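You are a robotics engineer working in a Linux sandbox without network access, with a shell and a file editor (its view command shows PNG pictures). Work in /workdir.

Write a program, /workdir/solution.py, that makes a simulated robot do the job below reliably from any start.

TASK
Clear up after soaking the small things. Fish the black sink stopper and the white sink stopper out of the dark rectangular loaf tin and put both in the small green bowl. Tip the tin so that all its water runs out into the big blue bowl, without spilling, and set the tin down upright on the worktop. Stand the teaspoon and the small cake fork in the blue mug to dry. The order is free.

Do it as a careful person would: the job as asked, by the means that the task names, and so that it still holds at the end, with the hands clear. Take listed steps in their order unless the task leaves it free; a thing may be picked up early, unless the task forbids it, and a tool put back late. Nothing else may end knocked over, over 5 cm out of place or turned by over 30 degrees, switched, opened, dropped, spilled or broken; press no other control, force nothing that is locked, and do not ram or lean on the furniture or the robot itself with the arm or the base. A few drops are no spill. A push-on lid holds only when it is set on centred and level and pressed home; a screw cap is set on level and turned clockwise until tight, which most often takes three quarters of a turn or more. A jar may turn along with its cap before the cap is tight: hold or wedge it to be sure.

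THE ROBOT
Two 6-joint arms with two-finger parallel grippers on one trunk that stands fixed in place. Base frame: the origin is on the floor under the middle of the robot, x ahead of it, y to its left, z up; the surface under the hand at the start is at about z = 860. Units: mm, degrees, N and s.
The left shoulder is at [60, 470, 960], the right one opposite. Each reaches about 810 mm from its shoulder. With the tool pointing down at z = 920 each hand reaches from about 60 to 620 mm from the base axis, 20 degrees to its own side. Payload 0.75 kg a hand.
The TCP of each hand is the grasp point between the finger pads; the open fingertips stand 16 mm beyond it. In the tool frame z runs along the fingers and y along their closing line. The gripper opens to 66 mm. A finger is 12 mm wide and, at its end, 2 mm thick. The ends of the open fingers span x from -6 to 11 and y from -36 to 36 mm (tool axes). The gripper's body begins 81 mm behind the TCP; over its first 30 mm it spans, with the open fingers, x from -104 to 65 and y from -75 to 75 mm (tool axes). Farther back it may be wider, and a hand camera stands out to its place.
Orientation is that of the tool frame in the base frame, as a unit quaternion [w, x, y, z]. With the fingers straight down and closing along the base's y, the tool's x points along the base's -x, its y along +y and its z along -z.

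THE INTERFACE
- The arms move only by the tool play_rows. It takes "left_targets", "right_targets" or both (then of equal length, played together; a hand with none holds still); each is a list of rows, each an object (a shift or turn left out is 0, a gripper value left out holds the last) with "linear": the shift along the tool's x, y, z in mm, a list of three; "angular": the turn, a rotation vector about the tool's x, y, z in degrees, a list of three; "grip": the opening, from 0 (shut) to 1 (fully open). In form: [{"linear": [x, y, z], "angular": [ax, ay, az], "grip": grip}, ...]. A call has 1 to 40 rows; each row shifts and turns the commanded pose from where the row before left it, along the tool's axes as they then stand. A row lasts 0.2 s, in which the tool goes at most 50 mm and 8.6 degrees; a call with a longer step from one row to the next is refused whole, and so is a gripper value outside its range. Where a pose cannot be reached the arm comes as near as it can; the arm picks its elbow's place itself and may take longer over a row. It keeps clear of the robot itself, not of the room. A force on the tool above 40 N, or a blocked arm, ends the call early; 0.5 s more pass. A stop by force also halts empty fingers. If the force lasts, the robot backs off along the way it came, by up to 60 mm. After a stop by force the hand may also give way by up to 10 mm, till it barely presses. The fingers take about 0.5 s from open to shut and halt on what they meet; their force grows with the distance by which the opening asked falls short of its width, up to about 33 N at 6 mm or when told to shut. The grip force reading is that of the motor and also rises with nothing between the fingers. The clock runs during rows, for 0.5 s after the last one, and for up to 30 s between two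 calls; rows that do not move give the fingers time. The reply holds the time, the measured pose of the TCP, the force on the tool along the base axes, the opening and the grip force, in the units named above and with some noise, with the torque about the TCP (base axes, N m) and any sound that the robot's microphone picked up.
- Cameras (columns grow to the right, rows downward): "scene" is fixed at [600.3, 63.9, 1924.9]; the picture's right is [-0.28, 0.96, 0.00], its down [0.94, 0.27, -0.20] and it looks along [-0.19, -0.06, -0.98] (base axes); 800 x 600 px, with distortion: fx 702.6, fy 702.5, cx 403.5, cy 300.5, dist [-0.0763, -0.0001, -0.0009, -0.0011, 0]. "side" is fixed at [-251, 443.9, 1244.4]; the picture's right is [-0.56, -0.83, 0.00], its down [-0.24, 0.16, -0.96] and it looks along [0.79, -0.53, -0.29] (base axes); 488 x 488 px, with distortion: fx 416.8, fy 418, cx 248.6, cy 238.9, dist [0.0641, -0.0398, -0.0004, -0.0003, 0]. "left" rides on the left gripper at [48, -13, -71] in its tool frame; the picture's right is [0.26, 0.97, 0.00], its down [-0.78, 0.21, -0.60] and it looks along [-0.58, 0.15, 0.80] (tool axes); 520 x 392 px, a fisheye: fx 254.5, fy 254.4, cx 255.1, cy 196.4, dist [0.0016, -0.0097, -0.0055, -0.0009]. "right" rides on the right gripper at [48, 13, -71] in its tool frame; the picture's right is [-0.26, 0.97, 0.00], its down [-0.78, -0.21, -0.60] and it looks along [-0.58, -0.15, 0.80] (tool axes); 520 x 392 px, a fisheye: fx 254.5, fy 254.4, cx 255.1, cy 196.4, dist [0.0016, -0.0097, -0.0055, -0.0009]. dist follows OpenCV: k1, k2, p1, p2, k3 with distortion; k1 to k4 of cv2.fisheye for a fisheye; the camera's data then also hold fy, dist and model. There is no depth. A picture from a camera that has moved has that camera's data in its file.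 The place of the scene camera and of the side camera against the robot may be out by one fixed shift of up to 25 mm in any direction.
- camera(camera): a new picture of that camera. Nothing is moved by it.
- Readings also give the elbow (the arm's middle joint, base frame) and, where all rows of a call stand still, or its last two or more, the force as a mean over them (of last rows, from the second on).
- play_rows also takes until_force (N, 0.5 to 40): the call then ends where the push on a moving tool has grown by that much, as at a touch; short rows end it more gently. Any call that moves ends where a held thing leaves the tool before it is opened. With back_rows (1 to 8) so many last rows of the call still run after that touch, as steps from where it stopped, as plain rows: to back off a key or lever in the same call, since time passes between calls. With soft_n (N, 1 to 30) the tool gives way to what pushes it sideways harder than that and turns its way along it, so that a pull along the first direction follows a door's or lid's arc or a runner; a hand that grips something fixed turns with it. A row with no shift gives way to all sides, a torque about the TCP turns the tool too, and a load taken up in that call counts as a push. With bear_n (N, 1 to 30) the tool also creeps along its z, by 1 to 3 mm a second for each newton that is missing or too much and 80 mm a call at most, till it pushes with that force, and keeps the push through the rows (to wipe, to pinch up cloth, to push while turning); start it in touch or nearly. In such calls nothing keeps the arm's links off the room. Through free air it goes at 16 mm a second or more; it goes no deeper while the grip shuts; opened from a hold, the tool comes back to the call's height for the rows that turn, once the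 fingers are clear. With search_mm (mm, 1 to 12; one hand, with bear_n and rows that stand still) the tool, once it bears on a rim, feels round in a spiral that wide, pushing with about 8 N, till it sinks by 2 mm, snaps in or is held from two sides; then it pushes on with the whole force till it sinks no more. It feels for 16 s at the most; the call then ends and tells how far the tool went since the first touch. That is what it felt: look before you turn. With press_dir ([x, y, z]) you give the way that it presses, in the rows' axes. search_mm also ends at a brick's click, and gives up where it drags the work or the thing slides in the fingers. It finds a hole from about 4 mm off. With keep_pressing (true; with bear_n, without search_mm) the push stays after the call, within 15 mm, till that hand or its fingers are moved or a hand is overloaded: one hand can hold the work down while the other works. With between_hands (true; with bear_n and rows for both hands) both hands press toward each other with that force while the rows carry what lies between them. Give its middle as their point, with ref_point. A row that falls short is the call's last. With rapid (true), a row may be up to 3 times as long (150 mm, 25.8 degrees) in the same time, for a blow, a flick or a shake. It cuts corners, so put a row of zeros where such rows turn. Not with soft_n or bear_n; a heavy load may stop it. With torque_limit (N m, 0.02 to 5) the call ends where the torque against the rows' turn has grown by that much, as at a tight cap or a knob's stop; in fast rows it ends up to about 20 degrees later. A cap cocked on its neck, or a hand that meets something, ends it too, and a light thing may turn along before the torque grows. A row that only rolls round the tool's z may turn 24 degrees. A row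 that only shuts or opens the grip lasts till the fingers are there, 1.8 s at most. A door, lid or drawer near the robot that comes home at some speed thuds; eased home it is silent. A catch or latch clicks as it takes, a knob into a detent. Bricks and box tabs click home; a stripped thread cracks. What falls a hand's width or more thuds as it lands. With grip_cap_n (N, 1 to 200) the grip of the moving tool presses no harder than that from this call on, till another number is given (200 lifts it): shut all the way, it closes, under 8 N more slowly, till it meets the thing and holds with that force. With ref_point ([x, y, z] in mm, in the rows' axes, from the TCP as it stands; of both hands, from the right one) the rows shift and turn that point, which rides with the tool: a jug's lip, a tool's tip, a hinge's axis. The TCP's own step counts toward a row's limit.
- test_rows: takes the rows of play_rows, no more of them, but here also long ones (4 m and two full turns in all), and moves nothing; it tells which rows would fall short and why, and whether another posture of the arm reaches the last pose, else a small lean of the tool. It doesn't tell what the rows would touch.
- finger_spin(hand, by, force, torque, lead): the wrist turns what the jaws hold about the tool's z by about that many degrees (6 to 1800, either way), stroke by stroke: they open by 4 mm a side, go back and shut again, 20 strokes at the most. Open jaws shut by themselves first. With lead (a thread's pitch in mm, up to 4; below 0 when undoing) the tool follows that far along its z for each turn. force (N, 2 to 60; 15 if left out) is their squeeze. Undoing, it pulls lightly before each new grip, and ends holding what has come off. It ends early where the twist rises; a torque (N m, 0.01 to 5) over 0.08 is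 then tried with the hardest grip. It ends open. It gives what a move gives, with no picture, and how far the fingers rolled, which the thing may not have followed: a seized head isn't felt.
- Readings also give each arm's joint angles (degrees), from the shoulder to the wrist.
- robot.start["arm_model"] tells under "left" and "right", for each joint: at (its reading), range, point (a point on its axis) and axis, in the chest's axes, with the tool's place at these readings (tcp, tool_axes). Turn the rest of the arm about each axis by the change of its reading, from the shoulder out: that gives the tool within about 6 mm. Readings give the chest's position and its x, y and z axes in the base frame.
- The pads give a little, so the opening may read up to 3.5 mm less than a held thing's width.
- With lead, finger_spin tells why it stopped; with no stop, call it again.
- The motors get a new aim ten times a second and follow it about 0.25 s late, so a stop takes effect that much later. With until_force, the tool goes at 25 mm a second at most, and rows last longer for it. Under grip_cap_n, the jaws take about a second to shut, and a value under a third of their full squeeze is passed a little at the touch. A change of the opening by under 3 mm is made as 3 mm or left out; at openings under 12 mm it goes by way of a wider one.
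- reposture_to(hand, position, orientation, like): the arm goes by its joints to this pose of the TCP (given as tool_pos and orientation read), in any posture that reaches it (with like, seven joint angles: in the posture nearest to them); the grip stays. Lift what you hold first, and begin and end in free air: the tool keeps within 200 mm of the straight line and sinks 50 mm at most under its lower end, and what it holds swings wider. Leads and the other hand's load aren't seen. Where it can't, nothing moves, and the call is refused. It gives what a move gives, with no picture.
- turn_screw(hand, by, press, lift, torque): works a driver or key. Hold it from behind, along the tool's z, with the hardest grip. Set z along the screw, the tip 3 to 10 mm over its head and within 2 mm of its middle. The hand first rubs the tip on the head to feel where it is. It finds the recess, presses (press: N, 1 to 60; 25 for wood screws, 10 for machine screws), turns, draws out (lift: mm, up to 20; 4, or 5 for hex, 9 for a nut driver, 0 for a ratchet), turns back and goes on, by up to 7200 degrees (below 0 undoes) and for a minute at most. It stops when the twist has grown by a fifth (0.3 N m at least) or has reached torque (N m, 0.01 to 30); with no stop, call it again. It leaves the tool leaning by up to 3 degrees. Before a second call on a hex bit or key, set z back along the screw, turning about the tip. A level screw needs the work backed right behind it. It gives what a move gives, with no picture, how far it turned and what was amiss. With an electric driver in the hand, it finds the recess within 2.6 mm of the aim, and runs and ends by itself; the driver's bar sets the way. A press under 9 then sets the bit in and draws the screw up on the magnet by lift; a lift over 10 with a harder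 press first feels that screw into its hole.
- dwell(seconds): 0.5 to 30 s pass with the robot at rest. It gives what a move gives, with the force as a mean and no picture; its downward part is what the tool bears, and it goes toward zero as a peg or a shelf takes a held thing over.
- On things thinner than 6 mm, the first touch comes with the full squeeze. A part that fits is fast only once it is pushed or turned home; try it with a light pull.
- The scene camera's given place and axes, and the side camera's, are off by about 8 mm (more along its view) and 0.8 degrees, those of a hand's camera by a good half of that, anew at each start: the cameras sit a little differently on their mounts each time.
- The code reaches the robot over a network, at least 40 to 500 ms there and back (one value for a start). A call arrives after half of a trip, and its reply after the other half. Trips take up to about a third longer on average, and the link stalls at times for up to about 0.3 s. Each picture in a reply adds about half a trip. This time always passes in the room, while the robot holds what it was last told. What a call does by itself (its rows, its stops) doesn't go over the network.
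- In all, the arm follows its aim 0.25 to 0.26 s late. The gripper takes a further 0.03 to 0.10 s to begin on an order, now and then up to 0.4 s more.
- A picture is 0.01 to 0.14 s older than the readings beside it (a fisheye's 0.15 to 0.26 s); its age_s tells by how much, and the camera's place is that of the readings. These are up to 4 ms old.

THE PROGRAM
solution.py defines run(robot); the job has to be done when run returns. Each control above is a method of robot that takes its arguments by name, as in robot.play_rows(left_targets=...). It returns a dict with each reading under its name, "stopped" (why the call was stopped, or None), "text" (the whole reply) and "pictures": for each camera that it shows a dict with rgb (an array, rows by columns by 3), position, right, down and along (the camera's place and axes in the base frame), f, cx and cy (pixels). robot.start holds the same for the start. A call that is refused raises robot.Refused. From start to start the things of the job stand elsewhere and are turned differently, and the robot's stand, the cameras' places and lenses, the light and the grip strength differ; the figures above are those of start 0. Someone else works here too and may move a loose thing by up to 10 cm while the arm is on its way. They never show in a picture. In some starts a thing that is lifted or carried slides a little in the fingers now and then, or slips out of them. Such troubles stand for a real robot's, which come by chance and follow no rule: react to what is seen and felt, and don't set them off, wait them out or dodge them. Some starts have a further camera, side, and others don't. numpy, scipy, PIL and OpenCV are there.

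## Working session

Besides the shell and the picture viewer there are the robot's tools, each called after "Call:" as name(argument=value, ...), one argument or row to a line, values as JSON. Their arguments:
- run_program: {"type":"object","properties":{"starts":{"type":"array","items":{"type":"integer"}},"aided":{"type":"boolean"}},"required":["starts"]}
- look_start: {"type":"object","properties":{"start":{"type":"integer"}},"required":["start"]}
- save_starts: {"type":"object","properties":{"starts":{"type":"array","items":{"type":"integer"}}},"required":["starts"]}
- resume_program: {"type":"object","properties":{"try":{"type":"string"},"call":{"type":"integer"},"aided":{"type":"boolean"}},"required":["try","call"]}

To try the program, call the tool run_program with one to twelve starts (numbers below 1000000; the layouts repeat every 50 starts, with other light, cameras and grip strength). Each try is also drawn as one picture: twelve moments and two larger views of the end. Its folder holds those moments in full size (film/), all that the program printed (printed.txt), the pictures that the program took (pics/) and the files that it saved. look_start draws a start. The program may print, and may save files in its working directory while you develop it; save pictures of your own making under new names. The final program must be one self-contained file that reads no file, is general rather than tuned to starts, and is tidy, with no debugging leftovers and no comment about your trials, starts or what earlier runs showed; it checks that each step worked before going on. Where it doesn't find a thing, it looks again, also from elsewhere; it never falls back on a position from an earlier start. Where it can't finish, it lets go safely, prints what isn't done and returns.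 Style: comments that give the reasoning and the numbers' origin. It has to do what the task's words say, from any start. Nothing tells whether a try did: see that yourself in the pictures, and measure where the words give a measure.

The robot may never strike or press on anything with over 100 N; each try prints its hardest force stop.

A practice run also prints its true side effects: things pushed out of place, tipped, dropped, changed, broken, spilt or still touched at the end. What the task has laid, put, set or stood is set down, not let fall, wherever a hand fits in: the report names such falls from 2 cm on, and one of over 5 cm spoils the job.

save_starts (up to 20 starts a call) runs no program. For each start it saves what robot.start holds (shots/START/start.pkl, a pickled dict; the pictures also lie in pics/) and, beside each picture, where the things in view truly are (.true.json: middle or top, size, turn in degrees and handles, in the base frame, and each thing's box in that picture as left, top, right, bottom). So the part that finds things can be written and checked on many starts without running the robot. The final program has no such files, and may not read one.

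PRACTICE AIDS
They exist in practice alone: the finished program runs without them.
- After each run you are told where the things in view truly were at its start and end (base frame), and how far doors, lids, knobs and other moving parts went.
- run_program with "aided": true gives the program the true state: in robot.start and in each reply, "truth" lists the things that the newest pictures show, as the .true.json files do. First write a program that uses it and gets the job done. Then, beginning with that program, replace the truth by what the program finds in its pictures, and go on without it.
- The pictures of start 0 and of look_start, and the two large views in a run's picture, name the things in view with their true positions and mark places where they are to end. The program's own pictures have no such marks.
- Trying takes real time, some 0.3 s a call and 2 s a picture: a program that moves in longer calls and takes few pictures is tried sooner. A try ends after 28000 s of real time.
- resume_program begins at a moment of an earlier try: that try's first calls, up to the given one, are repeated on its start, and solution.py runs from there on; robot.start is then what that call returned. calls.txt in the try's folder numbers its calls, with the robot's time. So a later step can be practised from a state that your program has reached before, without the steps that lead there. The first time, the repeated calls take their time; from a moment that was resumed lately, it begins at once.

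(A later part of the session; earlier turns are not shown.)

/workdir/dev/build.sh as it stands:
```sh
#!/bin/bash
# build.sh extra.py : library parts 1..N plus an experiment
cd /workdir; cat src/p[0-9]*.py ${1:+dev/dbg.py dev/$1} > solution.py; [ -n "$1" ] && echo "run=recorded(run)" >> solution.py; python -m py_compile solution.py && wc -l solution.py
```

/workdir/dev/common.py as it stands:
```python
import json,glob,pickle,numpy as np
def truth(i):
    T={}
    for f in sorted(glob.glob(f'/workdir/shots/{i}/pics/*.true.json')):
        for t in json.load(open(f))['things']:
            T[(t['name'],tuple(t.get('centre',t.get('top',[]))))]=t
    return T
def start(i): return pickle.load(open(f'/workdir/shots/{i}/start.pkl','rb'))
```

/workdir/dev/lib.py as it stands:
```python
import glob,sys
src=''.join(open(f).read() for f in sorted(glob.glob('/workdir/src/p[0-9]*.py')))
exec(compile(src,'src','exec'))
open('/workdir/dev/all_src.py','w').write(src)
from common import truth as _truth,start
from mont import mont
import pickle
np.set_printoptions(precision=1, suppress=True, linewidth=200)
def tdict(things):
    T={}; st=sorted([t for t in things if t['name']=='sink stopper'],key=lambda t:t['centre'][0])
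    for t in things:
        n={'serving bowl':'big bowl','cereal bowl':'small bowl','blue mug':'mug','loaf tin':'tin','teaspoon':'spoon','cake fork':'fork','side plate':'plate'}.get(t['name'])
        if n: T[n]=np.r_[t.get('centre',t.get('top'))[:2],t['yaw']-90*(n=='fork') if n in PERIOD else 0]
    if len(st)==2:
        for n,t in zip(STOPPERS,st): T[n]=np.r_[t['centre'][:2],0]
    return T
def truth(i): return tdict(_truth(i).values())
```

```bash
cd /workdir; cat src/p06* src/p07*
```

```text
# ---------------------------------------------------------------------------------------------
# Finding things, and bringing a hand to them
# ---------------------------------------------------------------------------------------------

REACHED = ((250.0, -620.0), (780.0, 620.0))  # the corners of the worktop that the hands can reach
# An outline scores 0.75 to 1 on its own thing. Elsewhere it stays under 0.65; the mug's small circle
# under 0.7, and the large circles under 0.5.
GOOD_MATCH = {**dict.fromkeys(OUTLINE, 0.68), "mug": 0.74, "small bowl": 0.62, "big bowl": 0.6, "plate": 0.6}
# More is asked of a thing that should no longer be lying about, and at a spot that has led to a
# setback, so that a false match drops out.
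DOUBT = 0.06
# Hand poses that together show the worktop, each with its wrist bent another way: the arm's heading
# and the hand's beyond that, both toward the robot's middle, and the hand's lean.
OUTLOOKS = ((35, -5, 20), (10, 50, 15), (62, -55, 15), (55, 5, 25), (25, 0, -10), (0, -10, 20))


class Lookout:
    def __init__(self, robot):
        self.robot = robot
        self.world = World(robot.start)
        self.arms = {side: Arm(robot, self.world, side) for side in SHOULDER}
        self.scene = None  # the scene camera's last picture
        self.done = set()  # the things that have been brought where they belong
        self.faults = []  # what has gone wrong for good
        self.doubted = {name: [] for name in OUTLINE}  # for each thing, the spots of its setbacks

    def check_mount(self, arm):
        """Hold the fingers up before the bright wall, to see where the camera sits on the hand."""
        for heading, lean in ((10, 65), (25, 75), (-10, 55), (0, 85)):
            arm.swing(shift(*SHOULDER[arm.side]) @ turn(z=heading) @ shift(320, 0, 250)
                      @ pointing(0, lean), rest=1, opening=FULL_OPENING)
            picture = Picture(self.robot.camera(camera=arm.side)["pictures"][arm.side])
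            if self.world.fit_mount(arm.side, picture, arm.opening) > 0.9:
                return

    def outlooks(self, arm):
        """Bring the hand to each of the outlooks in turn."""
        for heading, gaze, lean in OUTLOOKS:
            arm.swing(shift(*SHOULDER[arm.side]) @ turn(z=heading * MIRROR[arm.side]) @ shift(340, 0, 170)
                      @ pointing(gaze * MIRROR[arm.side], lean), rest=1)
            yield

    def calibrate(self):
        """Learn the arms' errors from afar, where many things are in view and none can be mistaken."""
        for arm in self.arms.values():
            self.check_mount(arm)
            self.park(arm)
        self.survey()
        for side, arm in self.arms.items():
            good_views = 0
            for _ in self.outlooks(arm):
                shares = self.world.fit_things(side, self.picture(side), self.world.lying)
                good_views += sum(share > 0.7 for share in shares.values()) >= 2
                if good_views == 3:
                    break
            self.park(arm)

    def park(self, arm):
        """Out to the arm's own side, in front of the worktop and out of the scene camera's way."""
        heading = -25 * MIRROR[arm.side]
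        pose = shift(*SHOULDER[arm.side]) @ turn(z=heading) @ shift(210, 0, 190) @ pointing(0)
        if length(origin(pose) - origin(arm.tool)) > 50:
            arm.rise()
            arm.swing(pose, opening=None if len(arm.load) else FULL_OPENING)

    def picture(self, camera):
        """A new picture, with the robot and what it holds marked as covered."""
        picture = Picture(self.robot.camera(camera=camera)["pictures"][camera])
        eye = self.world.camera(camera, picture)
        for side, arm in self.arms.items():
            if side == camera:
                for line in both_fingers(FINGER_COVER, arm.opening):
                    picture.hide(picture.project(self.world.lens(side), edge(line, 6)[:, 0]))
            elif camera == "scene":
                self.scene = picture
                for balls in arm.parts():
                    picture.hide_balls(eye, balls)
            if len(arm.load) and camera in (side, "scene"):
                picture.hide_balls(eye, carried(arm.tool, arm.load))
        return picture

    def survey(self, camera="scene", names=tuple(OUTLINE)):
        """Search a picture all over for these things, and tell which of them it shows."""
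        world, picture = self.world, self.picture(camera)
        if camera in SHOULDER:
            world.fit_things(camera, picture, world.lying - set(names))
        seen = set()
        # The large vessels come first: they set the picture's scale right for the smaller things.
        for group in (("tin", "big bowl", "plate"), ("small bowl", "mug"), STOPPERS, CUTLERY):
            eye = world.camera(camera, picture)
            if group == CUTLERY:  # a bright rim looks much like a handle
                for name in world.lying & set(VESSELS):
                    picture.hide_balls(eye, carried(world[name], vessel_balls(name)))
            found = self.tell_apart(picture, eye, [name for name in group if name in names])
            for name, place in found.items():
                world.note(name, place)
            world.fit_things(camera, picture, found, rough=False)
            seen.update(found)
        if "mug" in seen:
            world.fit_mug_handle(camera, picture)
        return seen

    def tell_apart(self, picture, eye, names):
        """The places of these things: the best matches that don't share one spot."""
        options = []
        for name in names:
            # At a fixed score a thing may also be out of sight.
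            options.append([(GOOD_MATCH[name] + DOUBT * (name in self.done - {"tin"}), name, None)])
            for score, *place in picture.search(eye, name, *REACHED):
                if self.plausible(name, place, eye, names):
                    score -= DOUBT * any(length(place[:2] - spot) < 25 for spot in self.doubted[name])
                    options[-1].append((score - picture.unlikeness(eye, name, place), name, place))

        def total(pick):
            things = [option[1:] for option in pick if option[2] is not None]
            apart = not any(coincide(*a, *b) for a, b in itertools.combinations(things, 2))
            return apart * sum(option[0] for option in pick)

        best = max(itertools.product(*options), key=total)
        return {name: place for _, name, place in best if place is not None}

    def is_free(self, name, place, sought):
        """Whether a place isn't that of another thing, apart from those that are being sought."""
        world = self.world
        return not any(coincide(name, place, other, world.known[other]) for other in world.lying - set(sought))

    def plausible(self, name, place, eye, sought):
        """Loose things don't lie on a vessel's rim, nor are they sought where they belong."""
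        spot = np.array(place[:2])
        # From flatter than 30 degrees anything is drawn out into a streak.
        if unit(origin(eye) - [*spot, WORKTOP])[2] < 0.5:
            return False
        if min(length(spot - shoulder[:2]) for shoulder in SHOULDER.values()) > 780:
            return False
        if name in VESSELS:
            return True
        if not self.is_free(name, place, [*sought, *VESSELS]):
            return False
        home = HOME[name]
        if home in self.world.lying and length(spot - origin(self.world[home])[:2]) < ROUND[home][0]:
            return False
        return self.world.gaps(np.r_[spot, KNOB_TOP][None])[0] > 5

    def find(self, *names):
        """See where everything is. What the scene camera misses of these, the hands look for."""
        missing = set(names) - self.survey()
        for side, arm in self.arms.items():
            for _ in self.outlooks(arm) if missing else ():
                missing -= self.survey(side, missing)
                if not missing:
                    break
            self.park(arm)
        if missing:
            raise Lost(f"no camera finds the {' and the '.join(sorted(missing))}")

    def in_tin(self, name):
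        """Whether a thing that hasn't been put away was last seen in the tin, or never seen."""
        if name in self.done or name not in self.world.known or "tin" not in self.world.known:
            return name not in self.done
        return all(np.abs(origin(inverse(self.world["tin"]) @ self.world[name])[:2]) < TIN_HALF)

    def inside(self, vessel):
        """The tones that the scene camera last saw through a round vessel's mouth."""
        radius, top = ROUND[vessel]
        spots = np.stack(choices(x=np.linspace(-0.9, 0.9, 41), y=np.linspace(-0.9, 0.9, 41)), -1)
        spots = spots[length(spots) < 0.9] * radius
        points = apply(self.world[vessel], np.c_[spots, np.full(len(spots), top)])
        return sample(self.scene.tone, self.scene.project(self.world.camera("scene", self.scene), points[None]))[0]

    def match_near(self, camera, picture, name):
        """The place that suits a thing's outline best within 40 mm of where it was, if any does."""
        world, spot = self.world, self.world.known[name][:2]
        matches = picture.search(world.camera(camera, picture), name, spot - 40, spot + 40, pull=0.002)
        places = [place for score, *place in matches if score > 0.66 and self.is_free(name, place, [name, *VESSELS])]
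        return places[0] if places else None

    def look(self, arm, name):
        """See to a thing's place, by the hand's camera or the scene's. Tell how far it is off."""
        world, missed = self.world, False
        for camera in (arm.side, "scene"):
            picture = self.picture(camera)
            world.fit_things(camera, picture, world.lying - {name})
            if world.in_view(camera, picture, name).mean() <= LEAST_VIEW:
                continue
            known, match = copy.deepcopy(world.known), self.match_near(camera, picture, name)
            # From the scene camera the hand half covers the thing, and a search is easily misled.
            # The edges that are left can still bear out the place.
            trusted = match is not None and camera != "scene"
            world.note(name, match if trusted else known[name])
            share = world.fit_things(camera, picture, [name], rough=False).get(name, 0)
            if share > (0.35 if trusted else 0.5):
                off = world.known[name] - known[name]
                return length(off[:2]) + abs(off[2])
            world.known, missed = known, missed or share < 0.25 or match is not None
        if missed:
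            raise Moved(f"the {name} isn't where it was")
        return 0.0

    def viewpoint(self, arm, name, grasp):
        """A pose like `grasp`, well above the vessels, from which the camera sees all of a thing."""
        thing = apply(self.world[name], OUTLINE[name][:, 0])
        ahead, aside, back, tip = choices(ahead=np.arange(-90, 91, 30), aside=[-40, 0, 40],
                                          back=[140, 180, 220], tip=[-30, -15, 0, 15, 30])
        poses = moved_to(grasp, thing.mean(0)) @ turn(y=tip) @ shift(ahead, aside, -back)
        x, y, z = np.moveaxis(apply(inverse(poses @ self.world.lens(arm.side)), thing), -1, 0)
        # The camera's view is clear from 42 to 12 degrees above its axis, and between the fingers.
        up, sideways = np.degrees(np.arctan2(-y, z)), np.degrees(np.arctan2(np.abs(x), z))
        hidden = (up > 40) | (sideways > 40) | ((up < 14) & (sideways > 14)) | (up < -20)
        cost = (arm.strain(poses) + 6 * hidden.mean(-1) + (tip / 60)**2
                + (length(origin(poses) - origin(grasp) - [0, 0, 150]) / 150)**2
                + TOO_COSTLY * (arm.lowest(poses) < CLEAR_HEIGHT))
        return Plan(poses, cost).best(f"look at the {name}")

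    def size_up(self, name, plan):
        """Choose an arm and a grip, and look from close by that the thing is where the plan has it."""
        arm = min(self.arms.values(), key=lambda arm: plan(arm).cost)
        for _ in range(3):
            grip = plan(arm).best(f"take the {name}")
            arm.swing(self.viewpoint(arm, name, self.world[name] @ grip), rest=1, opening=FULL_OPENING)
            if self.look(arm, name) < 15:
                return arm, grip
        raise Moved(f"the {name} doesn't stay in place")

    def close_in(self, arm, name, poses, opening=None):
        """Go through these poses, given in a thing's frame, and see at each that it has stayed."""
        for pose in poses:
            for _ in range(3):
                arm.glide(self.world[name] @ pose, speed=70, rest=1, opening=opening)
                off = self.look(arm, name)
                arm.retrim()
                if off > 25:
                    raise Moved(f"the {name} has moved")
                if off < 8:
                    break

    def take_hold(self, arm, name, widths, balls):
        """Shut the fingers on a thing, and make sure by their opening that it is between them."""
        opening = arm.opening
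        arm.grip(0)
        if not widths[0] <= arm.opening <= widths[1]:
            arm.mishaps.append(arm.q)
            arm.grip(opening)
            raise Setback(f"the fingers didn't get hold of the {name}")
        arm.load = carried(inverse(arm.tool) @ self.world[name], balls)
        arm.taken_at = arm.tool
        self.world.lying.discard(name)

    def bring(self, arm, vessel, plan, heights, short=0.0):
        """Lower what is held into a vessel by these heights. If that is moved, find it anew.

        Till the last step the hand stays `short` of where its fingers point to.
        """
        arm.rise()
        for _ in range(3):
            release = plan().best(f"reach into the {vessel}")
            entry = shift(*-short * unit(release[:2, 2])) @ release
            arm.swing(arm.above(self.world[vessel] @ entry, heights[0]), rest=1)
            try:
                if self.look(arm, vessel) < 15:
                    self.close_in(arm, vessel, [*shift(z=heights[1:]) @ entry, release])
                    return
            except Moved:
                self.park(arm)
                self.find(vessel)
        raise Moved(f"the {vessel} doesn't stay in place")

    def let_go(self, arm, opening):
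        arm.load = arm.load[:0]
        arm.grip(opening)

    def put_back(self, arm, at_once):
        """Set what is held down where it was taken, or at once, on what lies below it."""
        if at_once:
            arm.lower(shift(z=WORKTOP - arm.lowest(arm.tool)) @ arm.tool)
        else:
            arm.rise()  # gently enough for a tin with water in it
            arm.swing(arm.above(arm.taken_at, CLEAR_HEIGHT - WORKTOP), speed=80, spin=20)
            arm.lower(arm.taken_at)
        self.let_go(arm, arm.opening + 30)

    def withdraw(self):
        """Put down what the hands still hold and take them away, starting anew after a stop."""
        for arm in self.arms.values():
            for attempt in range(5):
                try:
                    if len(arm.load):
                        self.put_back(arm, at_once=attempt >= 3)
                    self.park(arm)
                    break
                except (Setback, self.robot.Refused) as setback:
                    print(f"While withdrawing: {setback}")


def outline_balls(name, radius):
    return np.c_[OUTLINE[name][:, 0], np.full(len(OUTLINE[name]), radius)]


def vessel_balls(name):
    """A vessel's rim and its foot, which is under half as wide for the bowls and the plate."""
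    rim = outline_balls(name, 0)
    foot = 1.0 if name == "mug" else 0.85 if name == "tin" else 0.45
    return np.r_[rim, rim * [foot, foot, 0, 0] + [0, 0, WORKTOP, 0]]


def coincide(name, place, other, its_place):
    """Whether two outlines run together for a quarter of their length, and so belong to one thing."""
    a, b = apply(placed(place), OUTLINE[name][:, 0]), apply(placed(its_place), OUTLINE[other][:, 0])
    return np.mean(length(a[:, None, :2] - b[:, :2]).min(1) < 6) > 0.25


# ---------------------------------------------------------------------------------------------
# The stoppers
# ---------------------------------------------------------------------------------------------

KNOB_OPENING = 40.0  # 12 mm to spare on either side of a knob
KNOB_RELEASE = 26.0
KNOB_WIDTHS = (9.0, 19.0)


def plan_stopper_release(arm, name, grip):
    """The tool's pose, in the small bowl's frame, that sets a held stopper down."""
    bowl = arm.world["small bowl"]
    # The two lie side by side, 22 mm off the middle, where the floor has risen by some 5 mm.
    spot = shift(0, 22 if name == STOPPERS[0] else -22, SMALL_BOWL_FLOOR + 6 - TIN_FLOOR)
    # Tipping it lends the arm more reach. The edge of its disc then comes down first.
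    facing, tip = choices(facing=np.arange(0, 360, 15.0), tip=[0, 10, 20])
    poses = (turn(z=bearing(origin(bowl) - SHOULDER["left"])) @ spot @ shift(z=TIN_FLOOR + 0.4 * tip)
             @ turn(y=-tip) @ turn(z=facing) @ shift(z=-TIN_FLOOR) @ grip)
    tools = bowl @ poses
    twist = arm.world.read_joints(arm.side, tools)[:, 5]
    return Plan(poses, arm.strain(tools) + arm.strain(shift(z=100) @ tools)
                + arm.crowding(tools, KNOB_RELEASE) + (twist / 150)**2 + (tip / 12)**2)


def plan_stopper(arm, name):
    """The grip, in the stopper's frame, that takes it by its knob."""
    stopper = arm.world[name]
    lean, swerve = choices(lean=np.arange(0, 31, 5.0), swerve=np.arange(-90, 91, 15.0))
    heading = bearing(origin(stopper) - SHOULDER[arm.side]) + swerve
    # The fingertips lie 3 mm off the tool's axis. They stay 4 mm above the disc.
    grips = shift(z=KNOB_TOP - 10) @ pointing(heading, lean) @ shift(-3, 0, -10)
    tools = stopper @ grips
    cost = (arm.strain(tools) + arm.strain(shift(z=120) @ tools) + arm.crowding(tools, KNOB_OPENING)
            + (lean / 40)**2 + (swerve / 150)**2)
    return Plan(grips, cost, lambda grip: plan_stopper_release(arm, name, grip).cost)


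def move_stopper(lookout, name):
    arm, grip = lookout.size_up(name, lambda arm: plan_stopper(arm, name))
    lookout.close_in(arm, name, shift(z=[90, 45, 14, 0]) @ grip, KNOB_OPENING)
    lookout.take_hold(arm, name, KNOB_WIDTHS, outline_balls(name, 5))
    lookout.bring(arm, "small bowl", lambda: plan_stopper_release(arm, name, grip), [150, 70, 15])
    lookout.let_go(arm, KNOB_RELEASE)
```

```bash
cd /workdir; cat src/p08* src/p09* src/p10*
```

```text
# ---------------------------------------------------------------------------------------------
# The tin
# ---------------------------------------------------------------------------------------------

WALL_OPENING = 44.0
# The wall reads 3 to 4 mm. When the tin slides down, its flange parts the fingers further.
WALL_WIDTHS = (1.5, 4.6)
# The walls slope by 10 degrees and the flange stands out beyond them. At this lean the outer
# finger meets the flange and, 50 mm lower, the wall, so that the tin can't sag in the grip.
WALL_LEAN, WALL_DEPTH = 14.0, 50.0
# Heights of the tin's lowest point. It pours from 25 mm above the big bowl's rim. It is carried
# higher, since it would hang some 60 mm lower if it slid down to the fingertips.
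POUR_HEIGHT, CARRY_HEIGHT = 985.0, 1025.0
# Water that stands 25 mm deep reaches a corner's rim at 20 degrees, and since the walls slope
# the last of it has left at 80.
FIRST_TILT, LAST_TILT = 14.0, 102.0
# The tilts at which the bowl is looked at again, and the degrees a second on the way to each.
POUR_STAGES = ((26.0, 6), (40.0, 5), (58.0, 6), (80.0, 10), (LAST_TILT, 14))
TIN_CORNERS = np.array([(sx * x, sy * y, z) for sx in (1, -1) for sy in (1, -1)
                        for x, y, z in ((*TIN_HALF, TIN_TOP), (*(TIN_HALF - 16), WORKTOP))])


def tipped(tilt, way):
    """The tin's pose at this tilt, for a way to pour: (downhill, heading, swerve, x, y).

    It is tipped toward its corner in the direction `downhill`. That corner's lip stays over
    (x, y), short of it by the 25 mm that the stream carries. It points to `heading` at first, and
    turns by `swerve` on the way.
    """
    downhill, heading, swerve, x, y = np.moveaxis(way, -1, 0)
    along = np.stack([np.cos(np.radians(downhill)), np.sin(np.radians(downhill))], -1)
    lip = np.sign(along) * (TIN_HALF - 17.6) + 14 * along
    pose = (turn(z=heading + swerve * (tilt - FIRST_TILT) / (LAST_TILT - FIRST_TILT)) @ shift(-25)
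            @ turn(y=tilt) @ turn(z=-downhill) @ shift(-lip[..., 0], -lip[..., 1], -TIN_TOP))
    return shift(x, y, POUR_HEIGHT - apply(pose, TIN_CORNERS)[..., 2].min(-1)) @ pose


def plan_pour(arm, grip, lifted):
    """The way to pour with this grip, starting from the tin's pose `lifted`."""
    bowl = origin(arm.world["big bowl"])[:2]
    downhill, twist, swerve, nearer = choices(
        downhill=[a + b for a in (0, 180) for b in (-60, -45, -30, 30, 45, 60)],
        twist=np.arange(-75, 76, 15.0), swerve=np.arange(-75, 76, 25.0), nearer=[0, 20, 40, 55])
    ways = np.c_[downhill, bearing(lifted[:2, 0]) + twist + downhill, swerve,
                 bowl + nearer[:, None] * unit(SHOULDER[arm.side][:2] - bowl)]
    tilts = np.array([FIRST_TILT, 30, 50, 75, LAST_TILT])
    tools = tipped(tilts[:, None], ways) @ grip
    joints = arm.world.read_joints(arm.side, np.concatenate([0 * tools[:1] + lifted @ grip, tools]))
    travel = np.abs(np.diff(joints, axis=0)).max(-1)
    # Over a long side the water would come in a broad sheet, so the lip is best led lengthwise.
    cost = (arm.strain(tools).max(0) + (travel.sum(0) / 250)**2 + TOO_COSTLY * (travel.max(0) > 120)
            + (nearer / 45)**4 + (swerve / 120)**2 + 0.5 * np.sin(np.radians(downhill))**4)
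    few = np.argsort(cost)[:100]
    return Plan(ways[few], cost[few] + arm.crowding(tools[:, few], 5, BESIDE_TIN).max(0))


def plan_tin(arm):
    """The grip on the middle of a long wall, in the tin's frame, that is best for pouring."""
    tin = arm.world["tin"]
    lifted = shift(z=CARRY_HEIGHT - WORKTOP) @ tin
    wall, roll, slant = choices(wall=[0, 180], roll=[0, 180], slant=np.arange(-27, 28, 9.0))
    grips = (turn(z=wall) @ shift(0, TIN_HALF[1] - 4, TIN_TOP) @ turn(x=-WALL_LEAN)
             @ shift(z=-WALL_DEPTH) @ pointing(0, slant, roll) @ shift(-3, 0, -16))
    cost = (arm.strain(tin @ grips) + arm.strain(lifted @ grips) + (slant / 40)**2
            + arm.crowding(tin @ grips, WALL_OPENING, BESIDE_TIN))
    return Plan(grips, cost, lambda grip: plan_pour(arm, grip, lifted).cost)


def free_place(arm, place, grip):
    """A place for the tin near this one, with room to the other vessels."""
    x, y = choices(x=np.arange(-60, 61, 6.0), y=np.arange(-120, 121, 6.0))
    places = shift(x, y) @ place
    room = arm.world.gaps(apply(places, OUTLINE["tin"][:, 0]), BESIDE_TIN).min(-1)
    cost = shortage(room, 5, 35) + arm.strain(places @ grip) + (np.hypot(x, y) / 60)**2
    return Plan(places, cost).best("set the tin down")


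def has_slid(arm):
    return arm.opening > WALL_WIDTHS[1]


def carry_tin(arm, poses, **pace):
    arm.glide(poses, **pace)
    arm.retrim()
    if has_slid(arm):
        raise Setback("it has slid in the fingers")


def pour_out(lookout, arm, grip, lifted, way_back):
    """Tip the tin over the big bowl. Each leg that is begun adds its return to `way_back`."""
    lookout.look(arm, "big bowl")
    way = plan_pour(arm, grip, lifted).best("pour into the big bowl")
    ready = tipped(FIRST_TILT, way) @ grip
    over_bowl = arm.above(ready, CARRY_HEIGHT - POUR_HEIGHT)
    way_back.append(lifted @ grip)
    carry_tin(arm, over_bowl, speed=60, spin=12)
    way_back.append(over_bowl)
    carry_tin(arm, ready, speed=50, rest=1)
    reached = FIRST_TILT
    for tilt, spin in POUR_STAGES:
        if lookout.look(arm, "big bowl") > 15:
            raise Moved("the big bowl has moved")
        poses = tipped(np.linspace(reached, tilt, 4), way) @ grip
        way_back.append(shift(z=22) @ poses[1::-1])  # as much as it sinks when the joints turn back
        carry_tin(arm, poses[1:], speed=60, spin=spin)
        reached = tilt
    arm.play([], rest=15)  # 3 s for the last drops
    lookout.done.add("tin")


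def set_tin_down(lookout, arm, grip, place, way_back):
    for poses in way_back[::-1]:
        arm.glide(shift(z=20 * has_slid(arm)) @ poses, speed=80, spin=20)
        arm.retrim()
    if way_back:
        try:
            lookout.look(arm, "big bowl")
        except Moved:
            lookout.survey(names=ROUND)
        place = free_place(arm, place, grip)
    arm.lower(place @ grip)
    lookout.let_go(arm, WALL_OPENING)
    lookout.world.note("tin", [*origin(place)[:2], bearing(place[:2, 0])])
    arm.glide(arm.tool @ shift(z=-80))


def empty_tin(lookout, name):
    world = lookout.world
    arm, grip = lookout.size_up(name, plan_tin)
    lookout.close_in(arm, name, grip @ shift(z=[-110, -70, -40, -14, 0]), WALL_OPENING)
    lookout.take_hold(arm, name, WALL_WIDTHS, np.c_[TIN_CORNERS, np.zeros(8)])
    # The big bowl's rim may nearly overhang the tin, which therefore moves aside as it rises.
    place, way_back = free_place(arm, world[name], grip), []
    lifted = shift(z=CARRY_HEIGHT - WORKTOP) @ place
    arm.trim = np.zeros(6)
    try:
        carry_tin(arm, [shift(z=30) @ world[name] @ grip, shift(z=80) @ place @ grip], speed=50)
        carry_tin(arm, lifted @ grip, speed=50, rest=1)
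        pour_out(lookout, arm, grip, lifted, way_back)
    finally:
        if len(arm.load):
            set_tin_down(lookout, arm, grip, place, way_back)


# ---------------------------------------------------------------------------------------------
# The cutlery
# ---------------------------------------------------------------------------------------------

HANDLE_OPENING = 26.0  # 7 mm to spare on either side of a handle
HANDLE_WIDTHS = (4.0, 13.0)  # one that has rolled onto its edge reads 2 mm, and is let go again
# A piece is best held this far from its middle: standing in the mug, that is 25 mm above the rim.
HANDLE_SPOT = -42.0
# A rake's fingers stand on either side of a piece's balance point, and this far from its axis.
RAKE_SPOT, RAKE_GAP = -12.0, 24.0
DRAG_COST = 2.5  # a piece is only dragged about if taking it where it lies would cost more


def plan_cutlery_release(arm, grip, second):
    """The tool's pose, in the mug's frame, that stands a held piece in it head down."""
    facing, tilt = choices(facing=np.arange(0, 360, 10.0), tilt=[5, 10, 15, 20, 25])
    # The piece's top leans away from the hand, so that it falls clear of the fingers. The second
    # piece is let go a little higher, since it comes to rest on the head of the first.
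    tip = shift(12, 0, MUG_FLOOR + (13 if second else 7))
    poses = turn(z=facing) @ tip @ turn(y=90 - tilt) @ shift(-CUTLERY_HALF, 0, -WORKTOP - 5) @ grip
    mug = arm.world["mug"]
    cost = arm.strain(mug @ poses) + arm.strain(shift(z=120) @ mug @ poses) + ((tilt - 15) / 20)**2
    few = np.argsort(cost)[:40]
    return Plan(poses[few], cost[few] + arm.crowding(mug @ poses[few], HANDLE_OPENING))


def plan_cutlery(arm, place, second):
    """The grip, in a piece's frame, that takes it from this place into the mug."""
    lean, sway, roll = choices(lean=np.arange(-30, 41, 5.0), sway=[0, -4, 4, -7, 7], roll=[0, 180])
    # The hand's rail is level with the mug's rim, and swaying aside takes its end up and away.
    # But a flat handle that is pinched edge to edge rolls over from a sway of about 7 degrees on.
    # The fingertips meet the worktop: with a lean by a corner (they are 10 mm wide), with a sway
    # by one finger.
    height = 5 * np.sin(np.radians(abs(lean))) + HANDLE_OPENING / 2 * np.sin(np.radians(abs(sway)))
    grips = (shift(HANDLE_SPOT, 0, WORKTOP + height) @ turn(x=sway) @ pointing(0, lean, roll)
             @ shift(-3, 0, -16))
    tools = place @ grips
    cost = (arm.strain(tools) + arm.strain(shift(z=120) @ tools) + arm.crowding(tools, HANDLE_OPENING)
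            + (lean / 50)**2 + (sway / 5)**4)
    if second:  # brushing the first piece does no harm, so this never forbids a grip
        cost += np.minimum(arm.crowding(tools, HANDLE_OPENING, STANDING_CUTLERY), 6)
    return Plan(grips, cost, lambda grip: plan_cutlery_release(arm, grip, second).cost)


def plan_dragging(arm, name, goal):
    """The pose, in a piece's frame, from which the fingertips drag it to the goal.

    Either the open fingers stand on the worktop behind it and rake it along, or the shut ones
    press on it; they cling to it better than the worktop does.
    """
    sideways = unit(origin(inverse(arm.world[name]) @ goal))[1]
    spot, heading, lean, roll = choices(spot=[-58, -44, -30, 46, RAKE_SPOT], heading=np.arange(0, 360, 30.0),
                                        lean=[0, 20, 40], roll=np.arange(0, 360, 30.0))
    hands, raking = pointing(heading, lean, roll), spot == RAKE_SPOT
    _, across, rising = hands[:, :3, 0].T  # the line of the fingertips' edge
    corner = 3 - np.clip(25 * rising, -5, 5)  # where that isn't level, its lower end touches
    poses = (shift(spot, -RAKE_GAP * np.sign(sideways) * raking, WORKTOP + 5 * ~raking) @ hands
             @ shift(-corner, 0, -16))
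    # A rake has to lie along the piece and meet it broadside. A pressed spoon rolls away from
    # under the fingers when it is drawn sideways, or unless their edge lies across its handle.
    askew = (abs(hands[:, 0, 1]) < 0.99) | (abs(sideways) < 0.8)
    cost = (lean / 50)**2 + np.where(raking, TOO_COSTLY * askew, 3 * sideways**2 + 2 - across**2)

    def effort(places, few):
        tools = places[:, None] @ poses[few]
        crowding = np.where(raking[few], arm.crowding(tools, FULL_OPENING), arm.crowding(tools, 0))
        return cost[few] + (arm.strain(tools) + crowding).max(0)

    way = between(arm.world[name], goal, np.linspace(0, 1, 7))
    few = np.flatnonzero(cost < TOO_COSTLY)
    few = few[np.argsort(effort(way[:1], few))[:100]]
    return Plan(poses[few], effort(way, few))


def easiest_place(lookout, name, second):
    """From where a piece is best taken: where it lies, or a free place that it can be dragged to."""
    world = lookout.world
    x, y = choices(x=np.arange(-180, 91, 30.0), y=np.arange(-150, 151, 30.0))
    own = apply(world[name], OUTLINE[name][::3, 0])
    others = np.concatenate([apply(world[other], OUTLINE[other][:, 0]) for other in world.lying - {name}])
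    there = apply(shift(x, y), own)
    room = np.minimum(world.gaps(there), length(there[:, :, None, :2] - others[:, :2]).min(-1)).min(-1)
    # The worktop's front edge isn't looked for, but it lies beyond all that stands on it.
    too_near = there[..., 0].min(-1) < min(others[:, 0].min(), own[:, 0].min())
    cost = DRAG_COST + (np.hypot(x, y) / 80)**2 + shortage(room, 6, 40) + TOO_COSTLY * too_near

    def effort(place):
        taking = min(plan_cutlery(arm, place, second).cost for arm in lookout.arms.values())
        if taking >= TOO_COSTLY or np.allclose(place, world[name]):
            return taking
        return taking + min(plan_dragging(arm, name, place).cost for arm in lookout.arms.values())

    return Plan(shift(x, y) @ world[name], cost * (np.hypot(x, y) > 0), effort).best(f"take the {name}")


def drag(lookout, name, goal):
    """Draw a piece along the worktop to where the hand has room to take it."""
    world = lookout.world
    arm, pose = lookout.size_up(name, lambda arm: plan_dragging(arm, name, goal))
    raking = abs(origin(pose)[1]) > RAKE_GAP / 2
    lookout.close_in(arm, name, shift(z=[90, 45]) @ pose, FULL_OPENING if raking else HANDLE_OPENING)
    arm.glide(world[name] @ shift(z=12) @ pose, speed=50, opening=FULL_OPENING if raking else 0)
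    arm.retrim()
    arm.touch_down(world[name] @ pose)
    posture, first = arm.q, shift(z=-5) @ arm.tool  # 5 to 10 N, as soft as the arm is
    way = origin(goal) - origin(world[name])
    # The hand trails by 10 mm, and a rake has 12 mm to go before it meets the piece.
    arm.glide([first, shift(*way + unit(way) * (10 + 12 * raking)) @ first], speed=30)
    lookout.park(arm)
    lookout.find(name)
    if length(origin(goal) - origin(world[name])) > length(way) / 2:
        arm.mishaps.append(posture)


def stand_cutlery(lookout, name):
    world, second = lookout.world, bool(lookout.done & set(CUTLERY))
    for _ in range(3):
        goal = easiest_place(lookout, name, second)
        if np.allclose(goal, world[name]):
            break
        drag(lookout, name, goal)
    arm, grip = lookout.size_up(name, lambda arm: plan_cutlery(arm, world[name], second))
    lookout.close_in(arm, name, shift(z=[90, 45, 12]) @ grip, HANDLE_OPENING)
    arm.touch_down(world[name] @ grip)
    lookout.take_hold(arm, name, HANDLE_WIDTHS, outline_balls(name, 3))
    # The tip enters 11 mm from the mug's near wall. If the head has sagged in the grip by up to
    # 30 degrees, it then still finds the mouth, which is 70 mm wide.
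    lookout.bring(arm, "mug", lambda: plan_cutlery_release(arm, grip, second), [140, 100, 35], short=12)
    lookout.let_go(arm, HANDLE_OPENING)


# ---------------------------------------------------------------------------------------------
# The job
# ---------------------------------------------------------------------------------------------

# The spoon goes into the mug first, since the fork's narrow head slips in beside it more easily.
CHORES = {**dict.fromkeys(STOPPERS, move_stopper), "tin": empty_tin, **dict.fromkeys(CUTLERY, stand_cutlery)}
ROUNDS, ATTEMPTS = 2, 4
# The change of tone, over a fiftieth of a vessel's mouth, that shows something new in it. Grain
# makes up to half of this; clear water changes the least.
ARRIVAL = {"small bowl": 20.0, "big bowl": 7.0, "mug": 15.0}


def do_chore(lookout, name):
    """Do one chore, and see that it has worked."""
    home = HOME[name]
    lookout.find(name, home)
    before = lookout.inside(home)
    CHORES[name](lookout, name)
    lookout.done.add(name)
    lookout.withdraw()
    seen = lookout.survey()
    lookout.done -= seen - {"tin"}  # what lies about, or has fallen out again, isn't done
    after = lookout.inside(home)
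    change = np.percentile(np.abs(after - before * np.median(after / before)), 98)
    if name == "tin":
        if change < ARRIVAL[home]:  # tipping it once more would bring no more water
            lookout.faults.append("the tin was tipped right over, but no water is seen in the big bowl")
    elif change < ARRIVAL[home] or name not in lookout.done:
        lookout.done.discard(name)
        raise Setback(f"it isn't seen in the {home}")


def persist(lookout, name, step):
    """Try a step till it has worked, clearing the hands away after each setback."""
    for _ in range(ATTEMPTS):
        try:
            return step()
        except (Setback, lookout.robot.Refused) as setback:
            print(f"{name}: {setback}")
            if name in lookout.world.lying:
                lookout.doubted[name].append(lookout.world.known[name][:2])
            lookout.withdraw()
            if isinstance(setback, Lost) or name in lookout.done:
                return


def run(robot):
    lookout = Lookout(robot)
    persist(lookout, "looking round", lookout.calibrate)
    for name in list(CHORES) * ROUNDS:
        # A stopper that is still in the tin would go out with the water.
        waiting = name == "tin" and any(lookout.in_tin(stopper) for stopper in STOPPERS)
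        if name not in lookout.done and not waiting:
            persist(lookout, name, lambda: do_chore(lookout, name))
    faults = lookout.faults + [f"the {name} isn't cleared" for name in CHORES if name not in lookout.done]
    if "tin" not in lookout.survey():
        faults.append("the tin isn't seen to stand upright")
    print("Not done: " + "; ".join(faults) if faults else "All done.")
```

```bash
cd /workdir/dev; cat t27.py; echo ------; cat e12.py; echo -----; cat e10.py; echo ----; cat dbg.py; cat none.py; diff ../old/src_f/p09_cutlery.py ../src/p09_cutlery.py; ls ../old
```

```text
"""planning coverage for pieces dropped around the mug"""
from fake import *
import time
rng=np.random.default_rng(int(sys.argv[1])); ims=[]
for n in range(int(sys.argv[2])):
    i=rng.integers(40); K,T=fake(i); W=K.world; name='spoon'
    while 1:
        a=rng.uniform(0,6.28); p=np.r_[T['mug'][:2]+rng.uniform(45,110)*np.array([np.cos(a),np.sin(a)]),rng.uniform(0,360)]
        o=apply(placed(p),OUTLINE[name][:,0])
        if all(length(o[:,:2]-T[v][:2]).min()>r for v,r in (('mug',40),('big bowl',65),('small bowl',45),('plate',85))): break
    W.known.put(name,p,[1,1,1]); t=time.time(); txt=''
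    im=np.zeros((300,300,3),np.uint8); P=lambda v:tuple(np.round(150-(v[[1,0]]-T['mug'][[1,0]])*.6).astype(int).tolist())
    for v in W.lying:
        for q in apply(W[v],OUTLINE[v][:,0]): cv2.circle(im,P(q),1,(255,255,255) if v!=name else (0,255,255),-1)
    try:
        goal=easiest_place(K,name,False)
        if np.allclose(goal,W[name]): txt='take %.1f'%min(plan_cutlery(a,goal,False).cost for a in K.arms.values())
        else:
            pl=min([(plan_dragging(a,name,goal),a) for a in K.arms.values()],key=lambda x:x[0].cost); tool=W[name]@pl[0].option
            txt='drag %.1f %s l%d'%(pl[0].cost,pl[1].side[0],np.degrees(np.arccos(-tool[2,2])))
            for q in apply(goal,OUTLINE[name][:,0]): cv2.circle(im,P(q),1,(0,255,0),-1)
            for b in carried(tool,hand_balls(0)[2])[:-2]: cv2.circle(im,P(b),int(b[3]*.6),(255,100,0),1)
            cv2.circle(im,P(apply(tool,np.array([[3,0,16.]]))[0]),3,(0,0,255),-1)
            try: K.viewpoint(pl[1],name,tool)
            except Setback: txt+=' NOVIEW'
    except Setback as e: txt='NO'
    cv2.putText(im,'%d %s %.0fs'%(i,txt,time.time()-t),(4,16),0,0.55,(0,255,255),1); cv2.rectangle(im,(0,0),(299,299),(90,90,90)); ims.append(im)
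mont(ims,'z.png',6)
------

# one piece sags by 27 degrees in the grip; the other is let go beside the mug once
CHORES={k:v for k,v in CHORES.items() if k in CUTLERY}
_take=Lookout.take_hold; _bring=Lookout.bring; _S={}
def _rng(s):
    if 'rng' not in _S:
        _S['rng']=np.random.default_rng(int(s.robot.start["right_contact_force"][0]*10+s.robot.start["left_contact_force"][1]*100+5000))
        _S['sag']=CUTLERY[_S['rng'].random()<0.6]; _S['drop']=[n for n in CUTLERY if n!=_S['sag']][0]
    return _S['rng']
def _th(s,arm,name,widths,balls):
    _rng(s); _S['name']=name
    if name==_S['sag']:
        _S['sag']=None; t=arm.tool; P=s.world[name]@shift(HANDLE_SPOT,0,WORKTOP+2)
        new=P@shift(z=1.5)@turn(y=-27)@inverse(P)@t
        arm.glide([shift(z=12)@t,shift(z=12)@new],speed=40); arm.retrim(); arm.touch_down(new)
        _take(s,arm,name,widths,balls); print('sagged',name)
    else: _take(s,arm,name,widths,balls)
def _br(s,arm,vessel,plan,heights,short=0):
    if _S['name']==_S['drop']:
        _S['drop']=None; arm.rise(); rel=s.world['mug']@plan().best('x'); a=bearing(-rel[:2,2])+_rng(s).uniform(-110,110)
        arm.swing(shift(65*np.cos(np.radians(a)),65*np.sin(np.radians(a)),95)@rel,rest=1); s.let_go(arm,30)
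        raise Setback('dropped at %d'%a)
    _bring(s,arm,vessel,plan,heights,short)
Lookout.take_hold=_th; Lookout.bring=_br
_drag=drag
def drag(lookout,name,goal):
    a=lookout.world.known[name].copy(); _drag(lookout,name,goal); print('drag',a,'goal',origin(goal)[:2],'now',lookout.world.known[name])
-----

def run(robot):
    lookout = Lookout(robot); world = lookout.world
    lookout.calibrate()
    arm = lookout.arms["right"]
    rng = np.random.default_rng(int(robot.start["right_tool_pos"][0] * 1000 + robot.start["left_tool_pos"][2] * 10) % 9999)
    tn = {"spoon": "teaspoon", "fork": "cake fork"}
    def tr(name):
        t = [t for t in robot.log[-1][2]["truth"] if t["name"] == tn[name]]
        return np.r_[t[0]["centre"][:2], t[0]["yaw"], t[0]["tilt"]] if t else np.zeros(4)
    for trial in range(8):
        name = CUTLERY[trial % 2]
        try:
            lookout.find(name)
            spot = rng.choice([-55, -42, 0, 46]); lean = rng.choice([0, 20, 35])
            home = np.array([400, -200]) if name == "spoon" else np.array([450, -340])
            home = home + world.known["mug"][:2] - [550, -60]
            way = 50 * unit(home - world.known[name][:2] + rng.normal(0, 25, 2))
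            prof = np.array(SPOON_PROFILE if name == "spoon" else FORK_PROFILE)
            top = np.interp(spot, prof[:, 0], prof[:, 2]) if spot < 30 else 862
            heading, roll = choices(heading=np.arange(0, 360, 15.0), roll=[0, 90, 180, 270])
            poses = pointing(heading, lean, roll)
            low = np.where(poses[:, 2, 0] < -0.05, 8, np.where(poses[:, 2, 0] > 0.05, -2, 3))
            poses = shift(spot, 0, top) @ poses @ shift(-low, 0, -16)
            def plan(a):
                tools = world[name] @ poses
                return Plan(poses, a.strain(tools) + a.strain(shift(*way) @ tools) + a.crowding(tools, 0)
                            + a.crowding(shift(*way) @ tools, 0) + noise + 50 * (a is not arm))
            noise = rng.uniform(0, 1.5, len(poses))
            arm, grip = lookout.size_up(name, plan)
            lookout.close_in(arm, name, shift(z=[90, 45, 12]) @ grip, 26)
            arm.grip(0)
            a = tr(name)
            arm.touch_down(world[name] @ grip)
            b = tr(name); t0 = arm.tool
            arm.glide([shift(z=-5) @ t0, shift(*way, -5) @ t0], speed=30)
            F = robot.log[-1][2]["right_contact_force"]
            c = tr(name); t1 = arm.tool
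            lookout.park(arm)
            d = tr(name)
            _b.print(name, spot, "lean", lean, "z", grip[:2, 2].round(1), "x", grip[:3, 0].round(1), "way(own)", world[name][:2, :2].T @ way, "touch", b - a,
                     "hand", origin(t1) - origin(t0), "piece", c - b, "after", d - c, "F", F)
        except Setback as s:
            print(name, s); lookout.withdraw()
----
np.set_printoptions(precision=1, suppress=True, linewidth=200)
import pickle as _pickle, sys as _sys
class Recorder:
    def __init__(s,robot): s.robot=robot; s.start=robot.start; s.Refused=robot.Refused; s.log=[('start',{},robot.start)]; s.meta=[None]
    def __getattr__(s,name):
        def call(**kw):
            r=getattr(s.robot,name)(**kw); s.log.append((name,kw,r))
            f=_sys._getframe(1); st=[]; arm=None
            while f and f.f_code.co_name!='recorded_run':
                st.append('%s:%d'%(f.f_code.co_name,f.f_lineno)); f=f.f_back
            s.meta.append(st[::-1])
            return r
        return call
def recorded(fn):
    def recorded_run(robot):
        if type(robot).__name__=='Replay': return fn(robot)
        r=Recorder(robot)
        try: return fn(r)
        finally:
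            _pickle.dump(r.log,open('rec.pkl','wb')); _pickle.dump(r.meta,open('meta.pkl','wb'))
    return recorded_run
import builtins as _b
def print(*a,**k): _b.print(' '.join(map(str,a)).replace('arm stopped: stopped ','')[:100])

8a9,10
> # A rake's fingers stand on either side of a piece's balance point, and this far from its axis.
> RAKE_SPOT, RAKE_GAP = -12.0, 24.0
44,45c46,52
<     """The pose, in a piece's frame, in which the shut fingertips press on it to drag it to the goal."""
<     spot, heading, lean, roll = choices(spot=[-58, -44, -30, 46], heading=np.arange(0, 360, 30.0),
---
>     """The pose, in a piece's frame, from which the fingertips drag it to the goal.
> 
>     Either the open fingers stand on the worktop behind it and rake it along, or the shut ones
>     press on it; they cling to it better than the worktop does.
>     """
>     sideways = unit(origin(inverse(arm.world[name]) @ goal))[1]
>     spot, heading, lean, roll = choices(spot=[-58, -44, -30, 46, RAKE_SPOT], heading=np.arange(0, 360, 30.0),
47,55c54,72
<     _, across, rising = pointing(heading, lean, roll)[:, :3, 0].T  # the line of the fingertips' edge
<     corner = 3 - np.clip(25 * rising, -5, 5)  # where that isn't level, its lower end presses
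<     presses = shift(spot, 0, WORKTOP + 5) @ pointing(heading, lean, roll) @ shift(-corner, 0, -16)
<     # A spoon rolls away from under the fingers unless their edge lies across its handle.
<     cost = (lean / 50)**2 + (1 - across**2) + (spot > 0) / 2
<     first = arm.world[name] @ presses
<     few = np.argsort(cost + arm.strain(first) + arm.crowding(first, 0))[:150]
<     tools = between(arm.world[name], goal, np.linspace(0, 1, 7))[:, None] @ presses[few]
<     return Plan(presses[few], cost[few] + (arm.strain(tools) + arm.crowding(tools, 0)).max(0))
---
>     hands, raking = pointing(heading, lean, roll), spot == RAKE_SPOT
>     _, across, rising = hands[:, :3, 0].T  # the line of the fingertips' edge
>     corner = 3 - np.clip(25 * rising, -5, 5)  # where that isn't level, its lower end touches
>     poses = (shift(spot, -RAKE_GAP * np.sign(sideways) * raking, WORKTOP + 5 * ~raking) @ hands
>              @ shift(-corner, 0, -16))
>     # A rake has to lie along the piece and meet it broadside. A pressed spoon rolls away from
>     # under the fingers when it is drawn sideways, or unless their edge lies across its handle.
>     askew = (abs(hands[:, 0, 1]) < 0.99) | (abs(sideways) < 0.8)
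>     cost = (lean / 50)**2 + np.where(raking, TOO_COSTLY * askew, 3 * sideways**2 + 2 - across**2)
> 
>     def effort(places, few):
>         tools = places[:, None] @ poses[few]
>         crowding = np.where(raking[few], arm.crowding(tools, FULL_OPENING), arm.crowding(tools, 0))
>         return cost[few] + (arm.strain(tools) + crowding).max(0)
> 
>     way = between(arm.world[name], goal, np.linspace(0, 1, 7))
>     few = np.flatnonzero(cost < TOO_COSTLY)
>     few = few[np.argsort(effort(way[:1], few))[:100]]
>     return Plan(poses[few], effort(way, few))
80c97
<     """Draw a piece along under the fingertips, which cling to it better than the worktop does."""
---
>     """Draw a piece along the worktop to where the hand has room to take it."""
82,84c99,102
<     arm, press = lookout.size_up(name, lambda arm: plan_dragging(arm, name, goal))
<     lookout.close_in(arm, name, shift(z=[90, 45]) @ press, HANDLE_OPENING)
<     arm.glide(world[name] @ shift(z=12) @ press, speed=50, opening=0)
---
>     arm, pose = lookout.size_up(name, lambda arm: plan_dragging(arm, name, goal))
>     raking = abs(origin(pose)[1]) > RAKE_GAP / 2
>     lookout.close_in(arm, name, shift(z=[90, 45]) @ pose, FULL_OPENING if raking else HANDLE_OPENING)
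>     arm.glide(world[name] @ shift(z=12) @ pose, speed=50, opening=FULL_OPENING if raking else 0)
86,88c104,108
<     arm.touch_down(world[name] @ press)
<     pressing = shift(z=-5) @ arm.tool  # 5 to 10 N, as soft as the arm is
<     arm.glide([pressing, shift(*origin(goal) - origin(world[name])) @ pressing], speed=30)
---
>     arm.touch_down(world[name] @ pose)
>     posture, first = arm.q, shift(z=-5) @ arm.tool  # 5 to 10 N, as soft as the arm is
>     way = origin(goal) - origin(world[name])
>     # The hand trails by 10 mm, and a rake has 12 mm to go before it meets the piece.
>     arm.glide([first, shift(*way + unit(way) * (10 + 12 * raking)) @ first], speed=30)
90a111,112
>     if length(origin(goal) - origin(world[name])) > length(way) / 2:
>         arm.mishaps.append(posture)
src_a
src_b
src_c
src_d
src_e
src_f
```

```bash
cd /workdir/dev; ./build.sh none.py; cat fake.py; time python t27.py 1 18
```

```text
1560 solution.py
from lib import *
from common import truth as _truth
class Rb: pass
def fake(i,T=None):
    r=Rb(); r.start=start(i); K=Lookout(r)
    T=T or truth(i)
    if 'plate' not in T: T['plate']=T['tin']*[1,1,0]+[135,-540,0]
    if 'mug' not in T: T['mug']=T['tin']*[1,1,0]+[20,-390,0]
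    y=[t['yaw'] for t in _truth(i).values() if t['name']=='blue mug']; T['mug'][2]=y[0] if y else 0
    for n,v in T.items(): K.world.note(n,v)
    return K,T
real	0m58.647s
user	0m58.213s
sys	0m0.523s
```

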